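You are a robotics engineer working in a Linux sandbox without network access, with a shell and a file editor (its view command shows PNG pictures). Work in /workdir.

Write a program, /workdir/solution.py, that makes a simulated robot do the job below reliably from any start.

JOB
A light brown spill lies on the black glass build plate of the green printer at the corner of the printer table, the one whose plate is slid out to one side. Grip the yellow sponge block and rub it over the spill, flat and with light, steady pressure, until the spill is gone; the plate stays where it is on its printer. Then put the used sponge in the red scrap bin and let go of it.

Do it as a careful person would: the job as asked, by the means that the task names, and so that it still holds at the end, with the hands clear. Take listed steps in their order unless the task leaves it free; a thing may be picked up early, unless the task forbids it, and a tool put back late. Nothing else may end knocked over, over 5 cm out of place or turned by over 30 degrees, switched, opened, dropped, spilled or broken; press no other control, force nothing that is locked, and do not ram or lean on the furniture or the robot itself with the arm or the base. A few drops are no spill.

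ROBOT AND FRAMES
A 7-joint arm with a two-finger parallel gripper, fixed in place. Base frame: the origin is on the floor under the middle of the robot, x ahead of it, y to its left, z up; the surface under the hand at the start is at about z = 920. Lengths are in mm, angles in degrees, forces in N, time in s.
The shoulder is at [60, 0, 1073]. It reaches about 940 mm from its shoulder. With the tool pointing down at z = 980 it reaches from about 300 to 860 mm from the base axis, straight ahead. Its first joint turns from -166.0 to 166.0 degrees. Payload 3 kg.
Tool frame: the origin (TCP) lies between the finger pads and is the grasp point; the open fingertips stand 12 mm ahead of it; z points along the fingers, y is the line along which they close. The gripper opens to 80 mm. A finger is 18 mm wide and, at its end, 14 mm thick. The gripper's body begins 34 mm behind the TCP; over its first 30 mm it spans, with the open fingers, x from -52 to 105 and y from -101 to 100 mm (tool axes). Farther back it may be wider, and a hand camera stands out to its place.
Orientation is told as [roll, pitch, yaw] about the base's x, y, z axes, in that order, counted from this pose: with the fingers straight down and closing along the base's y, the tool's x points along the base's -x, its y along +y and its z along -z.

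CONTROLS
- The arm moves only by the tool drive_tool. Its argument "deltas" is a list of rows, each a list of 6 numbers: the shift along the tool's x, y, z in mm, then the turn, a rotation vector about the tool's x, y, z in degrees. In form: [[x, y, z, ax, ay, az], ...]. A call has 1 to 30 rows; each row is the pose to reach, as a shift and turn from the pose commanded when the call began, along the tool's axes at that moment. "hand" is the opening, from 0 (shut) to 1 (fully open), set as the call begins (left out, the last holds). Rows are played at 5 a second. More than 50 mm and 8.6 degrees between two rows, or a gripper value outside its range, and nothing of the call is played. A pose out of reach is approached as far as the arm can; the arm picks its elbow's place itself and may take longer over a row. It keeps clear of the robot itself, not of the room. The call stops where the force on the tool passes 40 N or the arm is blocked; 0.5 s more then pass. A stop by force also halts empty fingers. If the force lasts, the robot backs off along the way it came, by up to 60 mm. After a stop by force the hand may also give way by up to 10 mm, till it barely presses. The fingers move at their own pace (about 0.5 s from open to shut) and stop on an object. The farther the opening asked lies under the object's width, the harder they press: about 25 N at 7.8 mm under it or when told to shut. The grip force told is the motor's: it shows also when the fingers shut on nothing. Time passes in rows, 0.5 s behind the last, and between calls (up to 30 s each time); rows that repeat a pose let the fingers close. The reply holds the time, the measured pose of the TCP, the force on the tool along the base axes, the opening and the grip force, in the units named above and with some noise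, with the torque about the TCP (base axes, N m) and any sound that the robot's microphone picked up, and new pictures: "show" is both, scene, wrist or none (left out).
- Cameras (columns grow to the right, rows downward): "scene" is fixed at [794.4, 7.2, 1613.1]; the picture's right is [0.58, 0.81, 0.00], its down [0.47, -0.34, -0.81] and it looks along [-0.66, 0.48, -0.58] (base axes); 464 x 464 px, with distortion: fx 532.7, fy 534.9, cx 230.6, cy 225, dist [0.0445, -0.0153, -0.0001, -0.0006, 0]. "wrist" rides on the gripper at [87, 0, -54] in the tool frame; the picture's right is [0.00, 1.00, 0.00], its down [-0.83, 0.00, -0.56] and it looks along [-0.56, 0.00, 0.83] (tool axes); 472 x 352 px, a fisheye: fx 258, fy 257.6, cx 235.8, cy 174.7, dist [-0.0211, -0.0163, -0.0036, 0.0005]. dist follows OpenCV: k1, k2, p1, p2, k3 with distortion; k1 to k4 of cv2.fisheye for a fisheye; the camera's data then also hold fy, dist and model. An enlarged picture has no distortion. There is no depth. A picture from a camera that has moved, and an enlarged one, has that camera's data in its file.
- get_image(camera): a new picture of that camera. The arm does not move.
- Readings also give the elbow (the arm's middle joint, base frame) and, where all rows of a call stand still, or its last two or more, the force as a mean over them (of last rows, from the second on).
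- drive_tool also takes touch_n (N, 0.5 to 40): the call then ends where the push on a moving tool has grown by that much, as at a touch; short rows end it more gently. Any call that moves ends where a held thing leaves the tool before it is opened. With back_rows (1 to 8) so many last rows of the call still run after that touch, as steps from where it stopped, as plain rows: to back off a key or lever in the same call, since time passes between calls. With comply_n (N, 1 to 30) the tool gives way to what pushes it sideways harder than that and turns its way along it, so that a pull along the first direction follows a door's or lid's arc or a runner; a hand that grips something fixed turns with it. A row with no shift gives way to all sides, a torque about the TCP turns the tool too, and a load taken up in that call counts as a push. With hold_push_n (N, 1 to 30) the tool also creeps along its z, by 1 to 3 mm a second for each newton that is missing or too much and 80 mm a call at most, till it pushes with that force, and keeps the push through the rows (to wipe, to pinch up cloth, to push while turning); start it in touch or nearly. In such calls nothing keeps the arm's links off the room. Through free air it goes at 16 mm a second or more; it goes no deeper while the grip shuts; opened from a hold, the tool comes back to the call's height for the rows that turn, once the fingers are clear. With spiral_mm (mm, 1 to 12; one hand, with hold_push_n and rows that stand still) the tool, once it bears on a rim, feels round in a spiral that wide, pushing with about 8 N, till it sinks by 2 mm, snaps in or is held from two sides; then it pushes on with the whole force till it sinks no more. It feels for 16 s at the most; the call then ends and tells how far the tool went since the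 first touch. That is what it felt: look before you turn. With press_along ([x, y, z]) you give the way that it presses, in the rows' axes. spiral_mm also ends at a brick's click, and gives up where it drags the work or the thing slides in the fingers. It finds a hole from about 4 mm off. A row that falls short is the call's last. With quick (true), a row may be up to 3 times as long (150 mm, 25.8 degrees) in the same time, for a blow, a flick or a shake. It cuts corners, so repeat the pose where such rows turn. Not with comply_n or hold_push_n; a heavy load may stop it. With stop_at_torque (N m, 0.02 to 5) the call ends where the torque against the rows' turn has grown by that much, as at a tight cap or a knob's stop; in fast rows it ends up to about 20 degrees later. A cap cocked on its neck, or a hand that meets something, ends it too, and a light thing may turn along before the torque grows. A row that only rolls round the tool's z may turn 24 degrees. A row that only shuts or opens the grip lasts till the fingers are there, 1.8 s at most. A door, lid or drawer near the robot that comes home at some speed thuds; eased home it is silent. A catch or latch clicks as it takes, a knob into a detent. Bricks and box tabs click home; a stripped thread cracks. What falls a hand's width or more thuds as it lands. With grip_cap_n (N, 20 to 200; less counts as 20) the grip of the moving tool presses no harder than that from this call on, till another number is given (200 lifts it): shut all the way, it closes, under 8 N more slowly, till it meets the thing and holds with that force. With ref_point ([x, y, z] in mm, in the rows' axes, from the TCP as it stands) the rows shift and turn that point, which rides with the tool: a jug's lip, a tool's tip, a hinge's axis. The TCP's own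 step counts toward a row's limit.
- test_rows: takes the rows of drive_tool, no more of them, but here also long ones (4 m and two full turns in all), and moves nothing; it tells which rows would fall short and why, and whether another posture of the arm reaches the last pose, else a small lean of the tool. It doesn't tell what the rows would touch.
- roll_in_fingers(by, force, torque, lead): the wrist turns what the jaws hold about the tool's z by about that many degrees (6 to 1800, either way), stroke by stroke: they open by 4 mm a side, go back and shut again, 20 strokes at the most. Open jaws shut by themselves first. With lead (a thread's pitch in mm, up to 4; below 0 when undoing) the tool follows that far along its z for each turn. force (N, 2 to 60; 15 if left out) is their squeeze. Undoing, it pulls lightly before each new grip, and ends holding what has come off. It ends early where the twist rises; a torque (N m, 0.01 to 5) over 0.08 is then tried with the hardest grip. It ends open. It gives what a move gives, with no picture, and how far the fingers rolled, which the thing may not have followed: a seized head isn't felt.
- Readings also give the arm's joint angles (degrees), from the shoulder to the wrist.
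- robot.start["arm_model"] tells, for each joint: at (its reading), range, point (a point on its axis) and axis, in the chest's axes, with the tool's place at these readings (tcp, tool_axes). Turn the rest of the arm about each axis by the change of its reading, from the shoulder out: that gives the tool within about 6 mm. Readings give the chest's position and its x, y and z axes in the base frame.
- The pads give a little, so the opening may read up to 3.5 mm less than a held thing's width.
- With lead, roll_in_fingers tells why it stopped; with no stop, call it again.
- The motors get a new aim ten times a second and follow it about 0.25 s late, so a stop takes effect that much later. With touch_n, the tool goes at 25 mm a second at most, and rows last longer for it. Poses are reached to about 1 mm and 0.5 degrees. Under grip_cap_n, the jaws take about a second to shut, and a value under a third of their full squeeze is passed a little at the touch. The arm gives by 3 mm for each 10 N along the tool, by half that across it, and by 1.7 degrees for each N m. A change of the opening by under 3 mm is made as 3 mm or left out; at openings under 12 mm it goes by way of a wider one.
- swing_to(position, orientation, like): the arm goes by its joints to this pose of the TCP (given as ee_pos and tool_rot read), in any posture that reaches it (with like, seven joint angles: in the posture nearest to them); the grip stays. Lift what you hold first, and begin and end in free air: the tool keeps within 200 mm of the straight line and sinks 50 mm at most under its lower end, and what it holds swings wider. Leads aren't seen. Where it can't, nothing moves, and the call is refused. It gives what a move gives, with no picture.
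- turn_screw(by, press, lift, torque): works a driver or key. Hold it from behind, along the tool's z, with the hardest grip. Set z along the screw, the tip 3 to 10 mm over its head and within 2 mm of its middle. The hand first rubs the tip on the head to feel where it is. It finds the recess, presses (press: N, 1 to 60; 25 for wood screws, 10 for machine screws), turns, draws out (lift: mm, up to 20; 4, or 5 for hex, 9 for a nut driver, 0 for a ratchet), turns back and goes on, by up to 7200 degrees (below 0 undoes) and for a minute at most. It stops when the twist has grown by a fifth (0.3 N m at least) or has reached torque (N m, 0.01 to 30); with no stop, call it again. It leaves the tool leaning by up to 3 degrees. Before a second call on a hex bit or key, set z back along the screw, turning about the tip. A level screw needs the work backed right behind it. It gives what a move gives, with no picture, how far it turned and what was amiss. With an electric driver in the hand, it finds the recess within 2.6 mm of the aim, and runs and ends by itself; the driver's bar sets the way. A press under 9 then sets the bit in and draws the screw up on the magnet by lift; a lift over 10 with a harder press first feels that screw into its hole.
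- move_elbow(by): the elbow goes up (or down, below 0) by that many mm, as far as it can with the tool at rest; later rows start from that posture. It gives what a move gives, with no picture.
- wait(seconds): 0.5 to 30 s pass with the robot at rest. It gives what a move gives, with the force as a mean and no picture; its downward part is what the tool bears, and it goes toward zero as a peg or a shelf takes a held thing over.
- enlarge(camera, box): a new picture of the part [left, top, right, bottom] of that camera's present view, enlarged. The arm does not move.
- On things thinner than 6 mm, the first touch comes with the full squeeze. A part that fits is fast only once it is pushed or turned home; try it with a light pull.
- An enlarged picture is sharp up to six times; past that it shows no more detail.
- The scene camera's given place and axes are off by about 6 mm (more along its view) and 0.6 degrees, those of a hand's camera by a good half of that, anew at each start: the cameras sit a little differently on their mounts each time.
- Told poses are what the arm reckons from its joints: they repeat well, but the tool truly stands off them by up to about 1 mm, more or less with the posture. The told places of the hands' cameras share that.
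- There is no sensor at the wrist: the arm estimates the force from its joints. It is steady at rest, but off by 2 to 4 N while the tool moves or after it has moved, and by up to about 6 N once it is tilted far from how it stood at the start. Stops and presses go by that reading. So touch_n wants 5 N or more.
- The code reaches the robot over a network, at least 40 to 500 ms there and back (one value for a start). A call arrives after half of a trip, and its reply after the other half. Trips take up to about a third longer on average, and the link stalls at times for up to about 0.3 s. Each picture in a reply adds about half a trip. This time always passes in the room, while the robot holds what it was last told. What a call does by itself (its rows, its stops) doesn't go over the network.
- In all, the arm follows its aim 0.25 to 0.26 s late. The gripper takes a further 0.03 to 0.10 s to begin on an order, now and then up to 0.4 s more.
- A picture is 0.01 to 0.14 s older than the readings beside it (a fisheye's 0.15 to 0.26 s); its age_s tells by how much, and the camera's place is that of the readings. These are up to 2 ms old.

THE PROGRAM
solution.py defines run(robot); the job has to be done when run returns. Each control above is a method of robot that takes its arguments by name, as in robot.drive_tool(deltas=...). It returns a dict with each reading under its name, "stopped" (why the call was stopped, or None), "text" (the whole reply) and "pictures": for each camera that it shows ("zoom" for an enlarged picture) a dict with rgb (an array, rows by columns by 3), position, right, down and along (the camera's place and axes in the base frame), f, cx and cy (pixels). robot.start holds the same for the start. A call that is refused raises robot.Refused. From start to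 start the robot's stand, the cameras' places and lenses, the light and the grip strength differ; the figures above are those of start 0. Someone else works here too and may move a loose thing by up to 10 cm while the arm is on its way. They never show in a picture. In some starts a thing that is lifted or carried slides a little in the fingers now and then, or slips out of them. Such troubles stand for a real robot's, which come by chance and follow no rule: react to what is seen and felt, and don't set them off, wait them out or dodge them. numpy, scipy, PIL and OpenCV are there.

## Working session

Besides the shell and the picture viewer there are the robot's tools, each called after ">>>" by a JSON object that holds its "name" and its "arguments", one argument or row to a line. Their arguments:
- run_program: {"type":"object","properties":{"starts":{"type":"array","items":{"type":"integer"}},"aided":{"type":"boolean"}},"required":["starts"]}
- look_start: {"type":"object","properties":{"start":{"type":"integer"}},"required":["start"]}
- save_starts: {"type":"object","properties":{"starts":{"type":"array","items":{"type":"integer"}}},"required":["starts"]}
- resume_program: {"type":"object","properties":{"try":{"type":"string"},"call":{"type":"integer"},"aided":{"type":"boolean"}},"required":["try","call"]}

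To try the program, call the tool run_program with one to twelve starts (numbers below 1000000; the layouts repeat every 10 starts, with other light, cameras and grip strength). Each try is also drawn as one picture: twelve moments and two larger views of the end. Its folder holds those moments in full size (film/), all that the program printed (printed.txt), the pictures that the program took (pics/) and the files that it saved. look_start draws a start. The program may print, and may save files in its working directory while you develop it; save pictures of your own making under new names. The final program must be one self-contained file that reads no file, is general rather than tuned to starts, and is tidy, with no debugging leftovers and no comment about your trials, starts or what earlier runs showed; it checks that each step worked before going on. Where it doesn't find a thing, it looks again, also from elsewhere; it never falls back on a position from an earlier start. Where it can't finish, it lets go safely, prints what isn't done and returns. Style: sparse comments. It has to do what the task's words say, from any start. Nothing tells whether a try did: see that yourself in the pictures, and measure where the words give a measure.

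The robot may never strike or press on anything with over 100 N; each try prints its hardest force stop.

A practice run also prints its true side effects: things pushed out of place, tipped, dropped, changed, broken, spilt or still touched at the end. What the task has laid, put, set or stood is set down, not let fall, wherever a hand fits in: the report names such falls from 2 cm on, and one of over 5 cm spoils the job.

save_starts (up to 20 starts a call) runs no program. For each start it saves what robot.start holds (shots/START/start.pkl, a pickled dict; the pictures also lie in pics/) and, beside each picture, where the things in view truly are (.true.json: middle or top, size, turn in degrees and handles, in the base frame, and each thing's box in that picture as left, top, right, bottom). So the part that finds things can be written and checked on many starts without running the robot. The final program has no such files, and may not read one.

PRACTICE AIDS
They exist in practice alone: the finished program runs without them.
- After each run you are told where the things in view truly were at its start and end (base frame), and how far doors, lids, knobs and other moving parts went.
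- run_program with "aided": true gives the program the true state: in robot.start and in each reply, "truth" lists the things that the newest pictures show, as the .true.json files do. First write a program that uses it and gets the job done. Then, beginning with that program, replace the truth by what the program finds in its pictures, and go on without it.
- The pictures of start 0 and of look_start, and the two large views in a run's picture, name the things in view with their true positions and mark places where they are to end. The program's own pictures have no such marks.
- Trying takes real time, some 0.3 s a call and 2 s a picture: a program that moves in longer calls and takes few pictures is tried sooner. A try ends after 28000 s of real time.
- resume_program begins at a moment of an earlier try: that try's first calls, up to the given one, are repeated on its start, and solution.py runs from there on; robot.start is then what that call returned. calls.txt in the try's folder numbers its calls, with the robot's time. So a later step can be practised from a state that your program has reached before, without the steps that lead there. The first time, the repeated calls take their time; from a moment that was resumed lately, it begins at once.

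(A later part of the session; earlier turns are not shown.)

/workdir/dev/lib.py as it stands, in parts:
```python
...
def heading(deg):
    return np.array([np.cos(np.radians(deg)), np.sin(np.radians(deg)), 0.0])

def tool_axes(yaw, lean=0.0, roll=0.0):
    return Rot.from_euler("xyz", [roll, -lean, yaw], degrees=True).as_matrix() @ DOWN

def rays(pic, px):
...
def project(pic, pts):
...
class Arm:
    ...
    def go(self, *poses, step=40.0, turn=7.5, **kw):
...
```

>>> {"name": "run_program", "arguments": {
  "starts": [0],
  "aided": true
}}

```text
start 0: the program ran to its end; ended at 22 s after 16 calls; force stops 0; side effects: none; picture: runs/003_start0/film.png
truly, at the start (base frame, mm): sponge middle [60.0, 890.0, 934.0]; scrap bin top [100.0, 460.0, 924.0], turned 0.0 degrees; scrap bin middle [100.0, 460.0, 955.0], turned 0.0 degrees; filament tangle middle [101.0, 455.0, 931.0], turned 47.0 degrees; curved visor middle [-133.0, 628.0, 1010.0], turned -4.0 degrees; microfibre cloth middle [92.0, 703.0, 921.0], its own corners [[-1.0, 593.0, 921.0], [196.0, 608.0, 921.0], [182.0, 806.0, 921.0], [-15.0, 791.0, 921.0]], 100% lying open; headband middle [-130.0, 669.0, 926.0], turned -4.0 degrees
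truly, at the end (base frame, mm): sponge middle [60.0, 890.0, 934.0]; scrap bin top [100.0, 460.0, 924.0], turned 0.0 degrees; printer one idler lever middle [624.0, 532.0, 1130.0], turned to -0.0 degrees (shut 0.0, open 50.0); printer one feed wheel middle [606.0, 530.0, 1108.0], turned to -0.0 degrees (shut 0.0, open 360.0); filament spool middle [725.0, 379.0, 1280.0], turned 145.0 degrees; printer one arm middle [716.0, 406.0, 1105.0], slid to -0.0 (shut 0.0, open 62.0); glass build plate middle [586.0, 452.0, 988.0], turned -125.0 degrees; memory stick middle [497.0, 547.0, 977.0], turned -125.0 degrees; printer one bed middle [586.0, 452.0, 981.0], slid to 75.0 (shut 0.0, open 75.0); printer one lift carriage middle [744.0, 407.0, 1106.0], slid to 40.0 (shut 0.0, open 40.0); printer one print button middle [528.0, 575.0, 960.0], slid to -0.0 (shut 0.0, open 3.0); printer one home button middle [544.0, 598.0, 960.0], slid to -0.0 (shut 0.0, open 3.0); printer one heat button middle [560.0, 621.0, 960.0], slid to -0.0 (shut 0.0, open 3.0); filament spool middle [765.0, 690.0, 1305.0], turned -36.0 degrees
truly, parts that move: alcohol spray trigger turns from 0 (shut) to 20 (open) degrees: -0 at the start, -0 to -0 on the way, -0 at the end; printer one feed wheel turns from 0 (shut) to 360 (open) degrees: -0 at the start, -0 to -0 on the way, -0 at the end; printer one idler lever turns from 0 (shut) to 50 (open) degrees: -0 at the start, -0 to -0 on the way, -0 at the end; printer one print button slides from 0 (shut) to 3 (open) mm: -0 at the start, -0 to -0 on the way, -0 at the end; printer one bed slides from 0 (shut) to 75 (open) mm: 75 at the start, 75 to 75 on the way, 75 at the end; printer one arm slides from 0 (shut) to 62 (open) mm: -0 at the start,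 -0 to -0 on the way, -0 at the end; printer one home button slides from 0 (shut) to 3 (open) mm: -0 at the start, -0 to -0 on the way, -0 at the end; printer one heat button slides from 0 (shut) to 3 (open) mm: -0 at the start, -0 to -0 on the way, -0 at the end
62.6, 0.9, -0.4, 107.5, -21.1, 70.1, 89.0]; elbow: [100.9, 76.8, 1388.0]; joints allow a turn about the tool's z of: [30.0, -290.0]; chest position: [0.1, -0.1, 1073.0]; chest axes: [[1.0, 0.0, 0.0], [0.0, 1.0, 0.0], [0.0, 0.0, 1.0]]
go [ 400.  300. 1200.] | time: 13.1; ee_pos: [400.0, 300.1, 1199.9]; tool_rot: [0.2, -10.0, 30.7]; ft_force: [1.2, -2.4, -0.5]; torque: [0.07, -0.09, 0.17]; gripper_width: 79.9; grip_force: 0.0; joint angles: [63.9, -27.0, -17.9, 128.1, -11.5, 68.3, 19.8]; elbow: [50.8, -77.0, 1390.1]; joints allow a turn about the tool's z of: [110.0, -270.0]; chest position: [0.2, -0.1, 1073.0]; chest axes: [[1.0, 0.0, -0.0001], [0.0, 1.0, 0.0], [0.0001, 0.0, 1.0]]
go [ 480.  290. 1150.] | time: 14.5; ee_pos: [480.1, 288.3, 1149.7]; tool_rot: [-0.4, -20.0, 54.7]; ft_force: [0.0, -1.9, -0.2]; torque: [0.09, -0.15, 0.05]; gripper_width: 79.9; grip_force: 0.1; joint angles: [69.8, -23.1, -33.9, 133.0, -9.2, 47.5, -13.6]; elbow: [82.1, -73.0, 1391.0]; joints allow a turn about the tool's z of: [140.0, -230.0]; chest position: [0.1, -0.1, 1073.0]; chest axes: [[1.0, 0.0, 0.0], [0.0, 1.0, 0.0], [0.0, 0.0, 1.0]]
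go [ 540.  380. 1100.] | time: 15.9; ee_pos: [540.9, 380.4, 1100.0]; tool_rot: [0.3, -9.7, 54.9]; ft_force: [-0.9, -2.9, -1.0]; torque: [0.01, -0.26, 0.0]; gripper_width: 79.9; grip_force: 0.1; joint angles: [73.4, 6.5, -37.1, 110.1, 8.7, 55.8, -22.4]; elbow: [137.1, 83.1, 1379.8]; joints allow a turn about the tool's z of: [140.0, -180.0]; chest position: [0.1, -0.2, 1073.0]; chest axes: [[1.0, 0.0, 0.0], [0.0, 1.0, 0.0001], [0.0, -0.0001, 1.0]]
go [ 600.  150. 1200.] | time: 18.2; ee_pos: [599.0, 150.1, 1199.5]; tool_rot: [-0.1, -30.3, 90.5]; ft_force: [0.3, 0.8, 0.5]; torque: [-0.22, -0.16, -0.01]; gripper_width: 79.9; grip_force: 0.0; joint angles: [93.8, -26.4, -74.8, 109.6, 3.5, 67.7, -73.2]; elbow: [147.0, -116.1, 1365.9]; joints allow a turn about the tool's z of: [200.0, -180.0]; chest position: [0.3, 0.0, 1073.0]; chest axes: [[1.0, 0.0, -0.0002], [0.0, 1.0, -0.0001], [0.0002, 0.0001, 1.0]]
go [ 430.  400. 1300.] | time: 21.5; ee_pos: [430.6, 401.9, 1298.9]; tool_rot: [-0.4, -20.4, -0.2]; ft_force: [1.1, -0.4, -1.6]; torque: [0.0, 0.03, 0.19]; gripper_width: 79.9; grip_force: 0.0; joint angles: [61.1, -9.3, -7.3, 99.9, -18.3, 77.9, 56.1]; elbow: [84.0, 21.0, 1398.0]; joints allow a turn about the tool's z of: [60.0, -270.0]; chest position: [0.1, 0.0, 1073.0]; chest axes: [[1.0, 0.0001, 0.0], [-0.0001, 1.0, 0.0], [0.0, 0.0, 1.0]]
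```

```bash
cd /workdir; ls -R runs/003_start0; cut -c1-900 runs/003_start0/printed.txt | head -30; cat runs/003_start0/calls.txt | cut -c1-200
```

```text
runs/003_start0:
calls.txt
film
film.png
pics
printed.txt
solution.py

runs/003_start0/film:
00_0s.png
01_4s.png
02_4s.png
03_6s.png
04_11s.png
05_11s.png
06_14s.png
07_14s.png
08_16s.png
09_22s.png
10_22s.png
11_22s.png

runs/003_start0/pics:
000_scene.json
000_scene.png
000_wrist.json
000_wrist.png
006_scene.json
006_scene.png
006_wrist.json
006_wrist.png
007_scene.json
007_scene.png
007_wrist.json
007_wrist.png
008_wrist.json
008_wrist.png
009_zoom.json
009_zoom.png
010_wrist.json
010_wrist.png
011_wrist.json
011_wrist.png
013_wrist.json
013_wrist.png
014_scene.json
014_scene.png
014_wrist.json
014_wrist.png
015_scene.json
015_scene.png
015_wrist.json
015_wrist.png
016_wrist.json
016_wrist.png
017_wrist.json
017_wrist.png
test [ 60. 890. 940.] would fall short: row 2 (row 2: the arm is stretched; short by 29.0 mm and 4.0 degrees; no clear posture reaches the last pose from here)
test [ 60. 890. 940.] would fall short: row 2 (row 2: the arm is stretched; short by 8.0 mm and 1.0 degrees; no clear posture reaches the last pose from here)
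test [ 60. 890. 940.] every row is in reach
test [ 60. 890. 940.] every row is in reach
test [ 60. 890. 940.] every row is in reach
go [ 120.  740. 1150.] | time: 3.9; ee_pos: [119.1, 740.0, 1150.0]; tool_rot: [-0.4, -10.0, 90.2]; ft_force: [0.0, -0.9, 1.9]; torque: [-0.12, -0.04, -0.06]; gripper_width: 79.9; grip_force: 0.0; joint angles: [71.9, 30.9, 19.6, 67.6, -10.4, 73.1, 0.0]; elbow: [104.9, 226.1, 1303.8]; joints allow a turn about the tool's z of: [120.0, -220.0]; chest position: [0.1, 0.0, 1073.0]; chest axes: [[1.0, 0.0, 0.0], [0.0, 1.0, 0.0], [0.0, 0.0, 1.0]]
go [  70.  820. 1060.] | time: 5.6; ee_pos: [70.7, 819.9, 1060.6]; tool_rot: [0.4, -30.0, 99.7]; ft_force: [0.7, -2.6, 1.5]; torque: [0.12, -0.17, -0.04]; gripper_width: 79.9; grip_force: 0.1; joint angles: [73.6, 38.9, 20.4, 76.2, -9.3, 37.5, -7.5]; elbow: [105.9, 256.0, 1270.0]; joints allow a turn about the tool's z of: [140.0, -220.0]; chest position: [0.1, 0.0, 1073.0]; chest axes: [[1.0, 0.0001, -0.0001], [-0.0001, 1.0, 0.0], [0.0001, 0.0, 1.0]]
dict_keys(['stopped', 'text', 'taken', 'truth', 'pictures'])
3.04 times; it has an f, cx and cy of its own {'position': array([  89.4,  719.4, 1062.7]), 'right': array([-0.9854, -0.1707,  0.0051]), 'down': array([-0.0697,  0.4293,  0.9004]), 'along': array([-0.156 ,  0.8868, -0.435 ]), 'f': 783.7, 'cx': 242.1, 'cy': 386.6, 'age_s': 0.182} (472, 472, 3)
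go [ 330.  560. 1230.] | time: 9.7; ee_pos: [329.3, 560.0, 1229.5]; tool_rot: [0.2, 0.1, -0.3]; ft_force: [0.5, 0.1, -0.4]; torque: [-0.18, -0.06, 0.06]; gripper_width: 79.9; grip_force: 0.1; joint angles: [62.6, 12.0, 1.9, 79.7, -0.2, 88.2, 64.8]; elbow: [124.9, 131.0, 1364.8]; joints allow a turn about the tool's z of: [50.0, -270.0]; chest position: [0.1, -0.1, 1073.0]; chest axes: [[1.0, 0.0, 0.0], [0.0, 1.0, 0.0], [0.0, 0.0, 1.0]]
go [ 380.  480. 1150.] | time: 11.1; ee_pos: [381.4, 480.5, 1150.7]; tool_rot: [-0.1, -20.0, -19.9]; ft_force: [1.2, 0.0, 0.8]; torque: [-0.03, 0.01, -0.13]; gripper_width: 79.9; grip_force: 0.1; joint angles: [62.6, 0.9, -0.4, 107.5, -21.1, 70.1, 89.0]; elbow: [100.9, 76.8, 1388.0]; joints allow a turn about the tool's z of: [30.0, -290.0]; chest position: [0.1, -0.1, 1073.0]; chest axes: [[1.0, 0.0, 0.0], [0.0, 1.0, 0.0], [0.0, 0.0, 1.0]]
go [ 400.  300. 1200.] | time: 13.1; ee_pos: [400.0, 300.1, 1199.9]; tool_rot: [0.2, -10.0, 30.7]; ft_force: [1.2, -2.4, -0.5]; torque: [0.07, -0.09, 0.17]; gripper_width: 79.9; grip_force: 0.0; joint angles: [63.9, -27.0, -17.9, 128.1, -11.5, 68.3, 19.8]; elbow: [50.8, -77.0, 1390.1]; joints allow a turn about the tool's z of: [110.0, -270.0]; chest position: [0.2, -0.1, 1073.0]; chest axes: [[1.0, 0.0, -0.0001], [0.0, 1.0, 0.0], [0.0001, 0.0, 1.0]]
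go [ 480.  290. 1150.] | time: 14.5; ee_pos: [480.1, 288.3, 1149.7]; tool_rot: [-0.4, -20.0, 54.7]; ft_force: [0.0, -1.9, -0.2]; torque: [0.09, -0.15, 0.05]; gripper_width: 79.9; grip_force: 0.1; joint angles: [69.8, -23.1, -33.9, 133.0, -9.2, 47.5, -13.6]; elbow: [82.1, -73.0, 1391.0]; joints allow a turn about the tool's z of: [140.0, -230.0]; chest position: [0.1, -0.1, 1073.0]; chest axes: [[1.0, 0.0, 0.0], [0.0, 1.0, 0.0], [0.0, 0.0, 1.0]]
go [ 540.  380. 1100.] | time: 15.9; ee_pos: [540.9, 380.4, 1100.0]; tool_rot: [0.3, -9.7, 54.9]; ft_force: [-0.9, -2.9, -1.0]; torque: [0.01, -0.26, 0.0]; gripper_width: 79.9; grip_force: 0.1; joint angles: [73.4, 6.5, -37.1, 110.1, 8.7, 55.8, -22.4]; elbow: [137.1, 83.1, 1379.8]; joints allow a turn about the tool's z of: [140.0, -180.0]; chest position: [0.1, -0.2, 1073.0]; chest axes: [[1.0, 0.0, 0.0], [0.0, 1.0, 0.0001], [0.0, -0.0001, 1.0]]
go [ 600.  150. 1200.] | time: 18.2; ee_pos: [599.0, 150.1, 1199.5]; tool_rot: [-0.1, -30.3, 90.5]; ft_force: [0.3, 0.8, 0.5]; torque: [-0.22, -0.16, -0.01]; gripper_width: 79.9; grip_force: 0.0; joint angles: [93.8, -26.4, -74.8, 109.6, 3.5, 67.7, -73.2]; elbow: [147.0, -116.1, 1365.9]; joints allow a turn about the tool's z of: [200.0, -180.0]; chest position: [0.3, 0.0, 1073.0]; chest axes: [[1.0, 0.0, -0.0002], [0.0, 1.0, -0.0001], [0.0002, 0.0001, 1.0]]
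go [ 430.  400. 1300.] | time: 21.5; ee_pos: [430.6, 401.9, 1298.9]; tool_rot: [-0.4, -20.4, -0.2]; ft_force: [1.1, -0.4, -1.6]; torque: [0.0, 0.03, 0.19]; gripper_width: 79.9; grip_force: 0.0; joint angles: [61.1, -9.3, -7.3, 99.9, -18.3, 77.9, 56.1]; elbow: [84.0, 21.0, 1398.0]; joints allow a turn about the tool's z of: [60.0, -270.0]; chest position: [0.1, 0.0, 1073.0]; chest axes: [[1.0, 0.0001, 0.0], [-0.0001, 1.0, 0.0], [0.0, 0.0, 1.0]]
1 0.1 s test_rows
2 0.1 s test_rows
3 0.2 s test_rows
4 0.3 s test_rows
5 0.4 s test_rows
6 3.9 s drive_tool
7 5.6 s drive_tool
8 5.7 s get_image
9 5.8 s enlarge
10 9.7 s drive_tool
11 11.1 s drive_tool
12 13.1 s drive_tool
13 14.5 s drive_tool
14 15.9 s drive_tool
15 18.2 s drive_tool
16 21.5 s drive_tool
```

View /workdir/runs/003_start0/film.png

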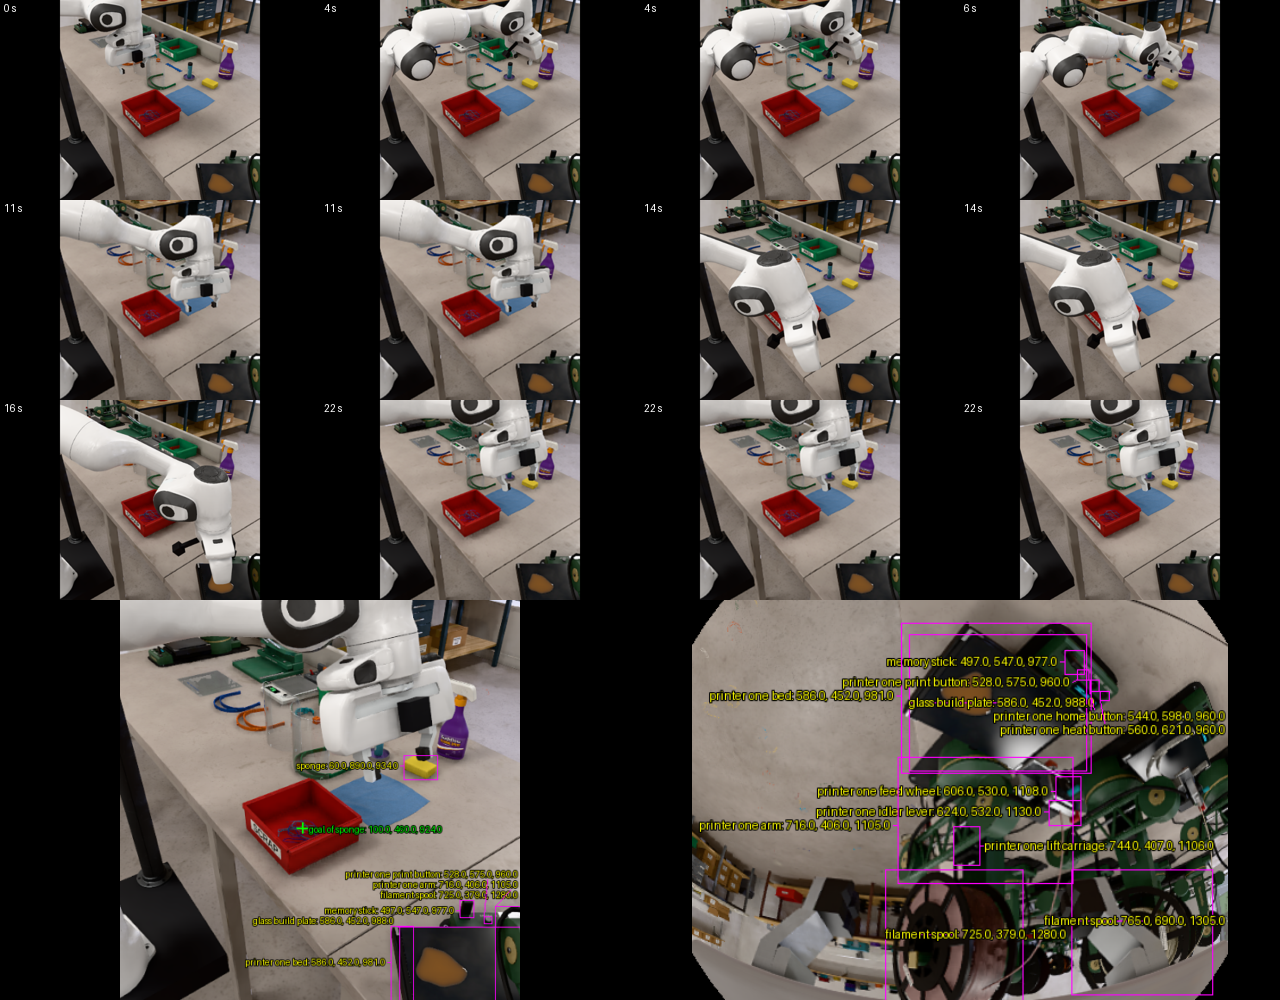

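```bash
cd /workdir; cat > dev/mont.py <<'EOF'
import sys, cv2, numpy as np, glob, os
def mont(files, out, cols=3, scale=1.0):
    ims=[]
    for f in files:
        i=cv2.imread(f); i=cv2.resize(i,None,fx=scale,fy=scale,interpolation=cv2.INTER_CUBIC if scale>1 else cv2.INTER_AREA)
        p=f.split('/')
        cv2.putText(i,(p[1][:16]+' ' if len(p)>2 else '')+os.path.basename(f)[:-4],(4,14),0,0.45,(0,255,255),1)
        ims.append(i)
    H=max(i.shape[0] for i in ims);W=max(i.shape[1] for i in ims)
    rows=(len(ims)+cols-1)//cols
    o=np.zeros((H*rows,W*cols,3),np.uint8)
    for k,i in enumerate(ims): o[k//cols*H:k//cols*H+i.shape[0],k%cols*W:k%cols*W+i.shape[1]]=i
    cv2.imwrite(out,o)
if __name__=='__main__':
    mont(sys.argv[4:],sys.argv[1],int(sys.argv[2]),float(sys.argv[3]))
EOF
P=runs/003_start0/pics; python3 dev/mont.py /tmp/m.png 3 1.3 $P/006_wrist.png $P/007_wrist.png $P/009_zoom.png $P/010_wrist.png $P/011_wrist.png $P/013_wrist.png $P/014_wrist.png $P/015_wrist.png $P/016_wrist.png
```

```text
(no output)
```

View /tmp/m.png

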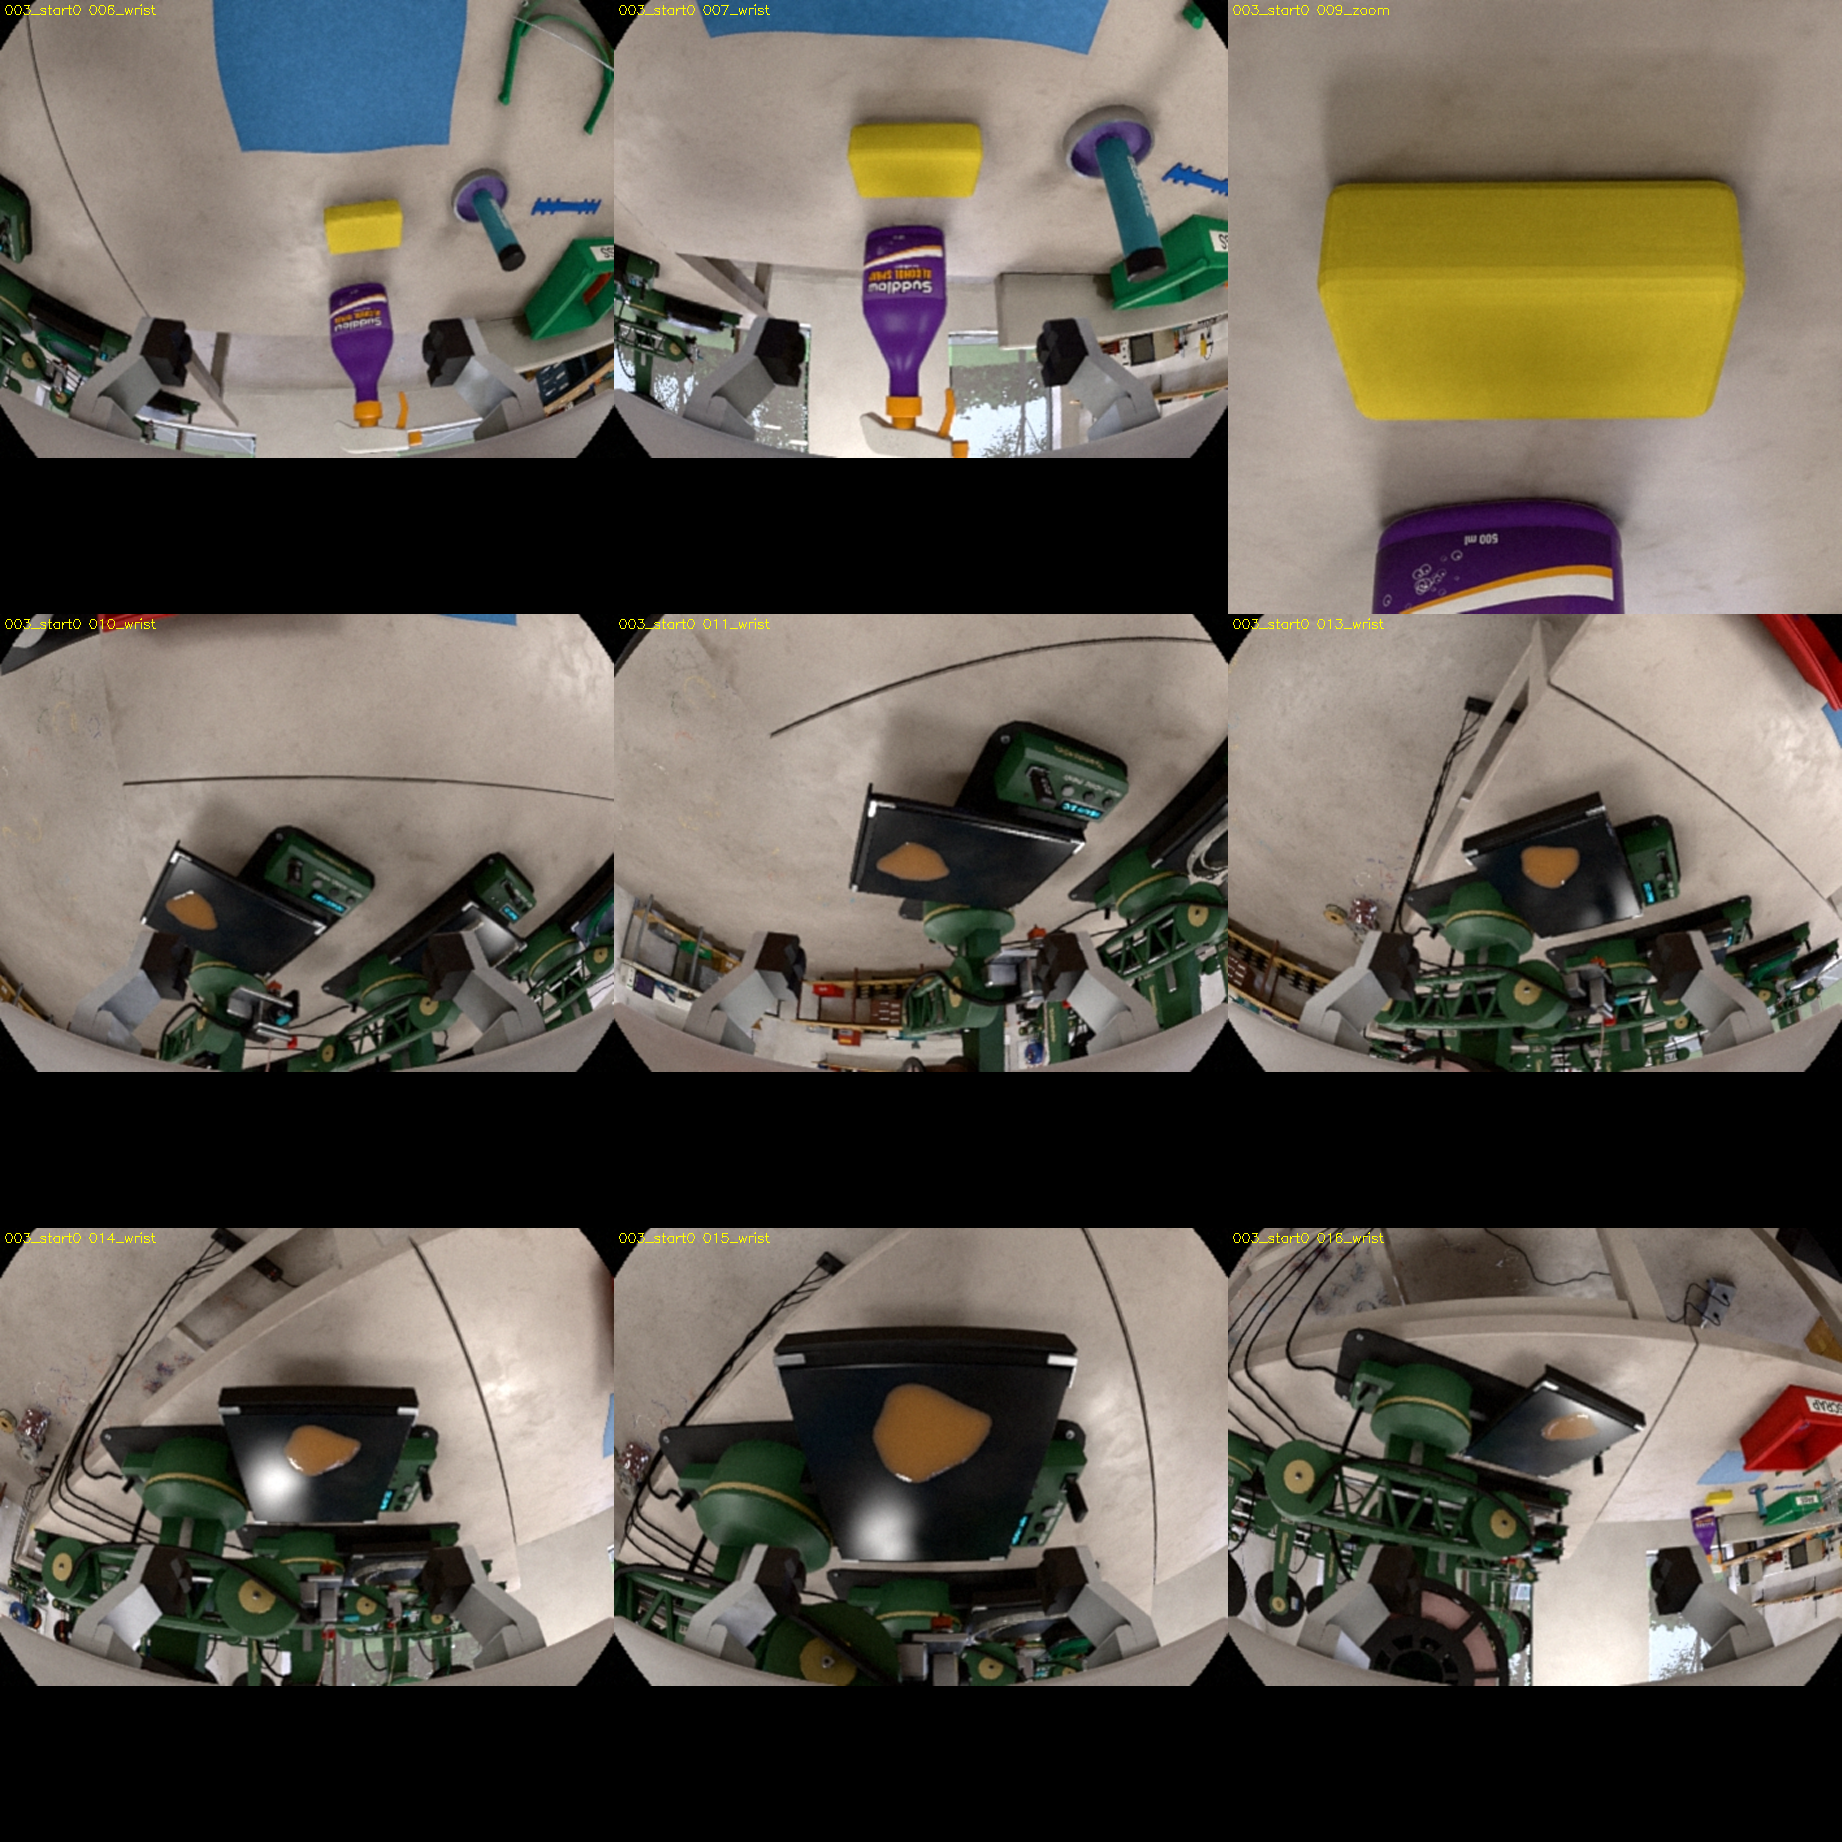

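```bash
cd /workdir; cat > dev/util.py <<'EOF'
import json, cv2, numpy as np
def load(path):
    path=path.replace('.png','').replace('.json','')
    d=json.load(open(path+'.json'))
    for k in ('position','right','down','along','dist'):
        if k in d: d[k]=np.array(d[k],float)
    d['rgb']=cv2.imread(path+'.png')[:,:,::-1].copy()
    return d
EOF
cat > /tmp/a.py <<'EOF'
import sys; sys.path.insert(0,'dev')
from lib import *; from util import load
from scipy.optimize import least_squares
P='runs/003_start0/pics/'
def ymask(p):
    h=cv2.cvtColor(p['rgb'],cv2.COLOR_RGB2HSV)
    m=((h[...,0]>20)&(h[...,0]<36)&(h[...,1]>140)&(h[...,2]>70)).astype(np.uint8)
    c=max(cv2.findContours(m,cv2.RETR_EXTERNAL,cv2.CHAIN_APPROX_NONE)[0],key=cv2.contourArea)
    return c[:,0].astype(float)
pics=[load(P+n) for n in ('006_wrist','007_wrist','009_zoom','000_scene')]
dirs=np.array([[np.cos(a),np.sin(a)] for a in np.linspace(0,2*np.pi,32,endpoint=False)])
import itertools
sph=np.random.randn(200,3); sph/=np.linalg.norm(sph,axis=1,keepdims=True)
def box(x):
    c=np.array(list(itertools.product([-1,1],repeat=3)))*(np.array([x[3],x[4],x[5]])/2-x[6])
    c=(c[:,None]+sph*x[6]).reshape(-1,3)
    return Rot.from_euler('z',x[2],degrees=True).apply(c)+[x[0],x[1],920+x[5]/2]
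cs=[ymask(p) for p in pics]
def res(x):
    return np.concatenate([((project(p,box(x))@dirs.T).max(0)-(c@dirs.T).max(0)-0.5) for p,c in zip(pics[:3],cs)])
r=least_squares(res,[60,890,10,78,50,28,3]); print(r.x, np.abs(r.fun).mean())
# plate top view
u=heading(-125); v=heading(-35); c=np.array([586,452,990.])
outs=[]
for n in ('015_wrist','014_wrist','011_wrist'):
    p=load(P+n)
    U,V=np.meshgrid(np.arange(130,-130,-0.5),np.arange(110,-110,-0.5),indexing='ij')
    px=project(p,c+U[...,None]*u+V[...,None]*v).reshape(*U.shape,2).astype(np.float32)
    im=cv2.remap(p['rgb'],px[...,0],px[...,1],cv2.INTER_CUBIC)
    h=cv2.cvtColor(im,cv2.COLOR_RGB2HSV)
    m=((h[...,0]>8)&(h[...,0]<22)&(h[...,1]>110)&(h[...,2]>70)&(abs(U)<100)&(abs(V)<78))
    print(n,U[m].min(),U[m].max(),V[m].min(),V[m].max(),np.median(im[m],0),np.median(h[m],0))
    cv2.rectangle(im,(220-156,260-200),(220+156,260+200),(0,255,0),1)
    outs.append(im)
cv2.imwrite('/tmp/m.png',np.hstack(outs)[...,::-1])
def tri(obs):
    A=np.zeros((3,3));b=np.zeros(3)
    for n,px in obs:
        p=load(P+n); d=rays(p,[px])[0]; M=np.eye(3)-np.outer(d,d); A+=M;b+=M@p['position']
    q=np.linalg.solve(A,b); return np.round([ (q-c)@u,(q-c)@v,q[2]],1)
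s=1.3
print('front pulley',tri([('014_wrist',(256/s,(1593-1228)/s)),('015_wrist',((827-614)/s,(1664-1228)/s)),('016_wrist',((1503-1228)/s,(1521-1228)/s))]))
print('rear pulley',tri([('014_wrist',(62/s,(1565-1228)/s)),('016_wrist',((1298-1228)/s,(1475-1228)/s))]))
EOF
python3 /tmp/a.py
```

```text
[ 61.62608024 889.60683929  10.00259494  79.49621727  49.16068294
  28.36299401   5.09809839] 0.9670849188906301
015_wrist 12.5 86.0 -34.0 32.0 [122.  79.  35.] [ 15. 181. 122.]
014_wrist 14.0 85.5 -34.0 27.0 [136.  91.  47.] [ 15. 163. 136.]
011_wrist 15.0 85.0 -31.5 33.0 [134.  92.  53.] [ 14. 153. 134.]
front pulley [  -5.5   56.  1107.4]
rear pulley [  -9.3  288.8 1106.7]
```

View /tmp/m.png

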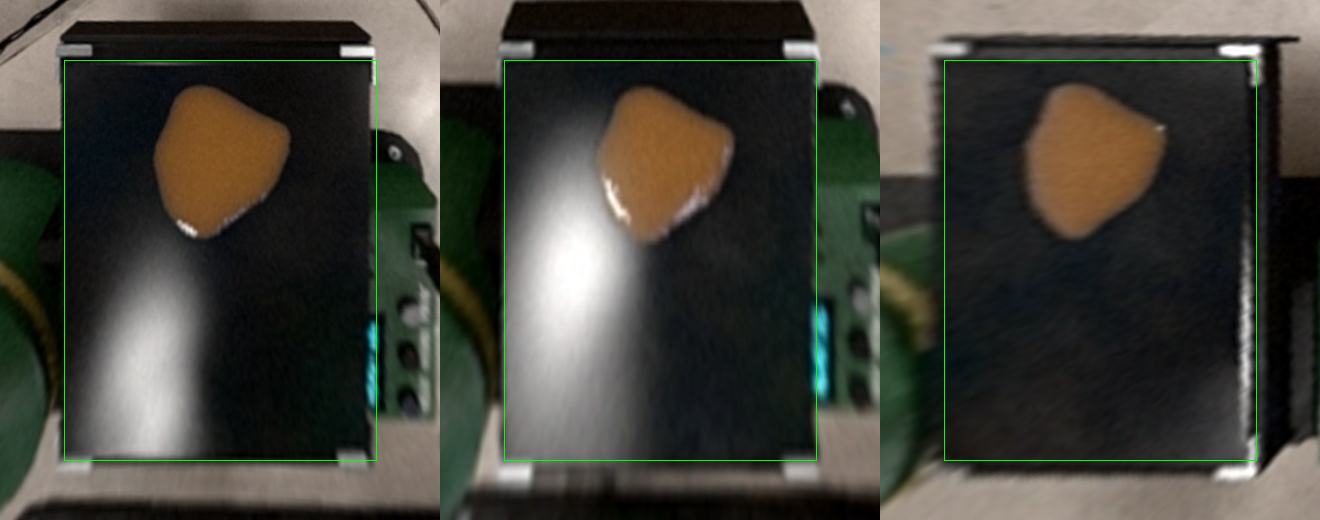

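```bash
cd /workdir; cat > dev/e2.py <<'EOF'

def truth(r, name="sponge"):
    for t in r.get("truth", []):
        if t["name"] == name:
            print("   TRUTH", {k: v for k, v in t.items() if k != "box"})

def zoom(robot, cam, pic, p, h):
    px = project(pic, [p])[0]
    return robot.enlarge(camera=cam, box=[int(px[0]-h), int(px[1]-h), int(px[0]+h), int(px[1]+h)])

def run(robot):
    a = Arm(robot)
    sc = robot.start["pictures"]["scene"]
    s = np.array([60, 890, 941.0])
    R = tool_axes(100, 30)
    a.go(([120, 600, 1230], tool_axes(60, 0)), ([120, 740, 1150], tool_axes(90, 10)), ([70, 830, 1050], R))
    r = a.go((s + [0, -5, 35], R), show="wrist"); truth(r)
    r = a.go((s + [0, 0, 20], R), step=5, show="wrist"); truth(r)
    r = a.go((s + [0, 0, 10], R), step=3, show="wrist"); truth(r)
    r = a.go((s, R), step=3, show="wrist"); truth(r)
    zoom(robot, "scene", sc, s + [0, -40, 20], 50)
    for w in (72, 64, 56):
        r = a.go((a.p, R), (a.p, R), hand=w / 80, show="wrist"); truth(r)
    r = a.go((s + [0, -20, 50], R), step=10, show="wrist"); truth(r)
    zoom(robot, "scene", sc, a.p, 50)
    r = a.go(([280, 680, 1020], tool_axes(60, 30)), step=25, show="wrist"); truth(r)
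    zoom(robot, "scene", sc, a.p, 50)
EOF
cat dev/lib.py dev/e2.py > solution.py
cat > dev/show.sh <<'EOF'
#!/bin/bash
sed -E 's/; joint angles.*//; s/gripper_width/w/; s/grip_force/gf/; s/tool_rot/rot/; s/ft_force/F/' "$1"/printed.txt | cut -c1-330
EOF
chmod +x dev/show.sh
```

```text
(no output)
```

>>> {"name": "run_program", "arguments": {
  "starts": [0],
  "aided": true
}}

```text
start 0: the program ran to its end; ended at 18 s after 13 calls; force stops 0; side effects: bench sponge is still touched; picture: runs/004_start0/film.png
truly, at the start (base frame, mm): sponge middle [60.0, 890.0, 934.0]; scrap bin top [100.0, 460.0, 924.0], turned 0.0 degrees; scrap bin middle [100.0, 460.0, 955.0], turned 0.0 degrees; filament tangle middle [101.0, 455.0, 931.0], turned 47.0 degrees; curved visor middle [-133.0, 628.0, 1010.0], turned -4.0 degrees; microfibre cloth middle [92.0, 703.0, 921.0], its own corners [[-1.0, 593.0, 921.0], [196.0, 608.0, 921.0], [182.0, 806.0, 921.0], [-15.0, 791.0, 921.0]], 100% lying open; headband middle [-130.0, 669.0, 926.0], turned -4.0 degrees
truly, at the end (base frame, mm): sponge middle [279.0, 680.0, 1005.0]; scrap bin top [100.0, 460.0, 924.0], turned 0.0 degrees; microfibre cloth middle [92.0, 703.0, 921.0], its own corners [[-1.0, 593.0, 921.0], [196.0, 608.0, 921.0], [182.0, 806.0, 921.0], [-15.0, 791.0, 921.0]], 100% lying open; memory stick middle [497.0, 547.0, 977.0], turned -125.0 degrees; printer one print button middle [528.0, 575.0, 960.0], slid to -0.0 (shut 0.0, open 3.0); printer one home button middle [544.0, 598.0, 960.0], slid to -0.0 (shut 0.0, open 3.0); printer one heat button middle [560.0, 621.0, 960.0], slid to -0.0 (shut 0.0, open 3.0); scrap bin middle [100.0, 460.0, 955.0], turned 0.0 degrees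; filament tangle middle [101.0, 455.0, 931.0], turned 47.0 degrees; glass build plate middle [586.0, 452.0, 988.0], turned -125.0 degrees; printer one bed middle [586.0, 452.0, 981.0], slid to 75.0 (shut 0.0, open 75.0); curved visor middle [-133.0, 628.0, 1010.0], turned -4.0 degrees; glass build plate middle [671.0, 826.0, 988.0], turned -126.0 degrees; printer two bed middle [671.0, 826.0, 981.0], slid to 0.0 (shut 0.0, open 75.0); headband middle [-130.0, 669.0, 926.0], turned -4.0 degrees; alcohol spray middle [40.0, 1030.0, 1032.0], turned 20.0 degrees
truly, parts that move: alcohol spray trigger turns from 0 (shut) to 20 (open) degrees: -0 at the start, -0 to -0 on the way, -0 at the end; printer one print button slides from 0 (shut) to 3 (open) mm: -0 at the start, -0 to -0 on the way, -0 at the end; printer one home button slides from 0 (shut) to 3 (open) mm: -0 at the start, -0 to -0 on the way, -0 at the end; printer one heat button slides from 0 (shut) to 3 (open) mm: -0 at the start, -0 to -0 on the way, -0 at the end; printer one bed slides from 0 (shut) to 75 (open) mm: 75 at the start, 75 to 75 on the way, 75 at the end; printer two bed slides from 0 (shut) to 75 (open) mm: 0 at the start, 0 to 0 on the way, 0 at the end
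30.1, 99.9]; ft_force: [-0.4, -0.5, 1.1]; torque: [0.02, -0.28, 0.0]; gripper_width: 64.4; grip_force: 3.2; joint angles: [81.5, 66.8, 17.3, 43.8, -11.8, 41.4, -8.8]; elbow: [83.1, 321.9, 1125.1]; joints allow a turn about the tool's z of: [140.0, -210.0]; chest position: [0.1, -0.1, 1073.0]; chest axes: [[1.0, 0.0, 0.0], [0.0, 1.0, 0.0], [0.0, 0.0, 1.0]]
   TRUTH {'name': 'sponge', 'centre': [60.0, 890.0, 934.0], 'corners': [[90.0, 918.0, 931.0], [21.0, 907.0, 929.0], [28.0, 862.0, 929.0], [99.0, 874.0, 931.0]], 'top_z': 948.0}
go [ 60.5 889.8 941.2] | time: 13.2; ee_pos: [60.5, 889.9, 941.0]; tool_rot: [0.0, -29.8, 100.1]; ft_force: [0.3, -2.4, 2.1]; torque: [0.07, -0.22, 0.09]; gripper_width: 58.0; grip_force: 4.0; joint angles: [81.8, 67.0, 17.0, 43.1, -12.0, 42.0, -8.6]; elbow: [82.2, 322.1, 1124.0]; joints allow a turn about the tool's z of: [140.0, -210.0]; chest position: [0.1, -0.1, 1073.0]; chest axes: [[1.0, 0.0, 0.0], [0.0, 1.0, 0.0], [0.0, 0.0, 1.0]]; stopped in row 2: the held thing left the tool; the commanded pose is now the measured one
   TRUTH {'name': 'sponge', 'centre': [60.0, 890.0, 934.0], 'corners': [[88.0, 918.0, 931.0], [23.0, 907.0, 929.0], [29.0, 863.0, 929.0], [98.0, 875.0, 931.0]], 'top_z': 949.0}
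go [ 60. 870. 991.] | time: 15.0; ee_pos: [60.3, 869.5, 991.1]; tool_rot: [0.0, -29.9, 100.0]; ft_force: [1.1, -0.6, 0.1]; torque: [-0.17, 0.0, 0.03]; gripper_width: 57.6; grip_force: 3.1; joint angles: [79.1, 55.3, 17.9, 57.5, -11.9, 39.6, -7.2]; elbow: [92.9, 304.1, 1188.1]; joints allow a turn about the tool's z of: [140.0, -210.0]; chest position: [0.1, -0.1, 1073.0]; chest axes: [[1.0, 0.0, 0.0], [0.0, 1.0, 0.0], [0.0, 0.0, 1.0]]
   TRUTH {'name': 'sponge', 'centre': [60.0, 869.0, 976.0], 'corners': [[91.0, 897.0, 971.0], [21.0, 885.0, 971.0], [28.0, 843.0, 978.0], [100.0, 855.0, 972.0]], 'top_z': 995.0}
go [ 280.  680. 1020.] | time: 18.1; ee_pos: [278.7, 679.9, 1019.5]; tool_rot: [-0.1, -30.2, 60.1]; ft_force: [0.2, 0.5, 0.5]; torque: [-0.19, -0.14, -0.09]; gripper_width: 57.6; grip_force: 3.2; joint angles: [72.5, 20.7, -0.5, 108.8, -16.2, 21.6, 25.5]; elbow: [117.0, 180.0, 1338.9]; joints allow a turn about the tool's z of: [140.0, -260.0]; chest position: [0.1, -0.1, 1073.0]; chest axes: [[1.0, 0.0, 0.0], [0.0, 1.0, 0.0], [0.0, 0.0, 1.0]]
   TRUTH {'name': 'sponge', 'centre': [278.0, 680.0, 1005.0], 'corners': [[259.0, 717.0, 1000.0], [237.0, 681.0, 1006.0], [300.0, 643.0, 1000.0], [320.0, 681.0, 1000.0]], 'top_z': 1023.0}
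```

```bash
cd /workdir; dev/show.sh runs/004_start0; P=runs/004_start0/pics; python3 dev/mont.py /tmp/m.png 4 1 $(ls $P/*.png | tail -n +3)
```

```text
go [  70.  830. 1050.] | time: 4.3; ee_pos: [69.7, 830.1, 1049.9]; rot: [0.1, -29.7, 100.1]; F: [0.9, -0.5, 1.5]; torque: [-0.24, -0.08, 0.06]; w: 79.9; gf: 0.0
go [ 60. 885. 976.] | time: 5.6; ee_pos: [59.7, 885.2, 976.8]; rot: [-0.3, -30.1, 100.2]; F: [-0.3, -2.0, -0.4]; torque: [0.04, -0.12, -0.02]; w: 79.9; gf: 0.1
   TRUTH {'name': 'sponge', 'centre': [60.0, 890.0, 934.0], 'corners': [[93.0, 920.0, 940.0], [18.0, 906.0, 937.0], [27.0, 860.0, 937.0], [102.0, 874.0, 940.0]], 'top_z': 948.0}
go [ 60. 890. 961.] | time: 7.2; ee_pos: [61.1, 890.8, 961.5]; rot: [0.2, -30.5, 100.0]; F: [-1.0, -0.7, 0.1]; torque: [-0.02, -0.21, 0.01]; w: 79.9; gf: 0.1
   TRUTH {'name': 'sponge', 'centre': [60.0, 890.0, 934.0], 'corners': [[93.0, 920.0, 940.0], [18.0, 906.0, 937.0], [27.0, 860.0, 937.0], [102.0, 874.0, 940.0]], 'top_z': 948.0}
go [ 60. 890. 951.] | time: 8.7; ee_pos: [59.0, 889.6, 950.5]; rot: [0.1, -29.7, 99.5]; F: [0.3, -0.2, -0.6]; torque: [-0.1, -0.05, -0.03]; w: 79.9; gf: 0.1
   TRUTH {'name': 'sponge', 'centre': [58.0, 890.0, 934.0], 'corners': [[92.0, 919.0, 940.0], [17.0, 907.0, 937.0], [25.0, 861.0, 937.0], [100.0, 873.0, 931.0]], 'top_z': 948.0}
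go [ 60. 890. 941.] | time: 10.1; ee_pos: [60.4, 890.3, 941.3]; rot: [-0.2, -30.0, 100.2]; F: [0.2, -2.2, 2.3]; torque: [0.06, -0.07, -0.06]; w: 79.9; gf: 0.0
   TRUTH {'name': 'sponge', 'centre': [60.0, 891.0, 934.0], 'corners': [[93.0, 920.0, 940.0], [18.0, 907.0, 928.0], [26.0, 861.0, 937.0], [101.0, 874.0, 940.0]], 'top_z': 948.0}
go [ 60.4 890.3 941.3] | time: 11.2; ee_pos: [60.4, 890.3, 941.6]; rot: [-0.2, -30.0, 100.2]; F: [0.2, -2.2, 2.5]; torque: [0.07, -0.07, -0.05]; w: 73.1; gf: 2.3
   TRUTH {'name': 'sponge', 'centre': [60.0, 891.0, 934.0], 'corners': [[92.0, 920.0, 931.0], [20.0, 907.0, 928.0], [27.0, 862.0, 928.0], [100.0, 874.0, 931.0]], 'top_z': 948.0}
go [ 60.4 890.3 941.6] | time: 12.2; ee_pos: [60.5, 889.8, 941.2]; rot: [0.4, -30.1, 99.9]; F: [-0.4, -0.5, 1.1]; torque: [0.02, -0.28, 0.0]; w: 64.4; gf: 3.2
   TRUTH {'name': 'sponge', 'centre': [60.0, 890.0, 934.0], 'corners': [[90.0, 918.0, 931.0], [21.0, 907.0, 929.0], [28.0, 862.0, 929.0], [99.0, 874.0, 931.0]], 'top_z': 948.0}
go [ 60.5 889.8 941.2] | time: 13.2; ee_pos: [60.5, 889.9, 941.0]; rot: [0.0, -29.8, 100.1]; F: [0.3, -2.4, 2.1]; torque: [0.07, -0.22, 0.09]; w: 58.0; gf: 4.0
   TRUTH {'name': 'sponge', 'centre': [60.0, 890.0, 934.0], 'corners': [[88.0, 918.0, 931.0], [23.0, 907.0, 929.0], [29.0, 863.0, 929.0], [98.0, 875.0, 931.0]], 'top_z': 949.0}
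go [ 60. 870. 991.] | time: 15.0; ee_pos: [60.3, 869.5, 991.1]; rot: [0.0, -29.9, 100.0]; F: [1.1, -0.6, 0.1]; torque: [-0.17, 0.0, 0.03]; w: 57.6; gf: 3.1
   TRUTH {'name': 'sponge', 'centre': [60.0, 869.0, 976.0], 'corners': [[91.0, 897.0, 971.0], [21.0, 885.0, 971.0], [28.0, 843.0, 978.0], [100.0, 855.0, 972.0]], 'top_z': 995.0}
go [ 280.  680. 1020.] | time: 18.1; ee_pos: [278.7, 679.9, 1019.5]; rot: [-0.1, -30.2, 60.1]; F: [0.2, 0.5, 0.5]; torque: [-0.19, -0.14, -0.09]; w: 57.6; gf: 3.2
   TRUTH {'name': 'sponge', 'centre': [278.0, 680.0, 1005.0], 'corners': [[259.0, 717.0, 1000.0], [237.0, 681.0, 1006.0], [300.0, 643.0, 1000.0], [320.0, 681.0, 1000.0]], 'top_z': 1023.0}
```

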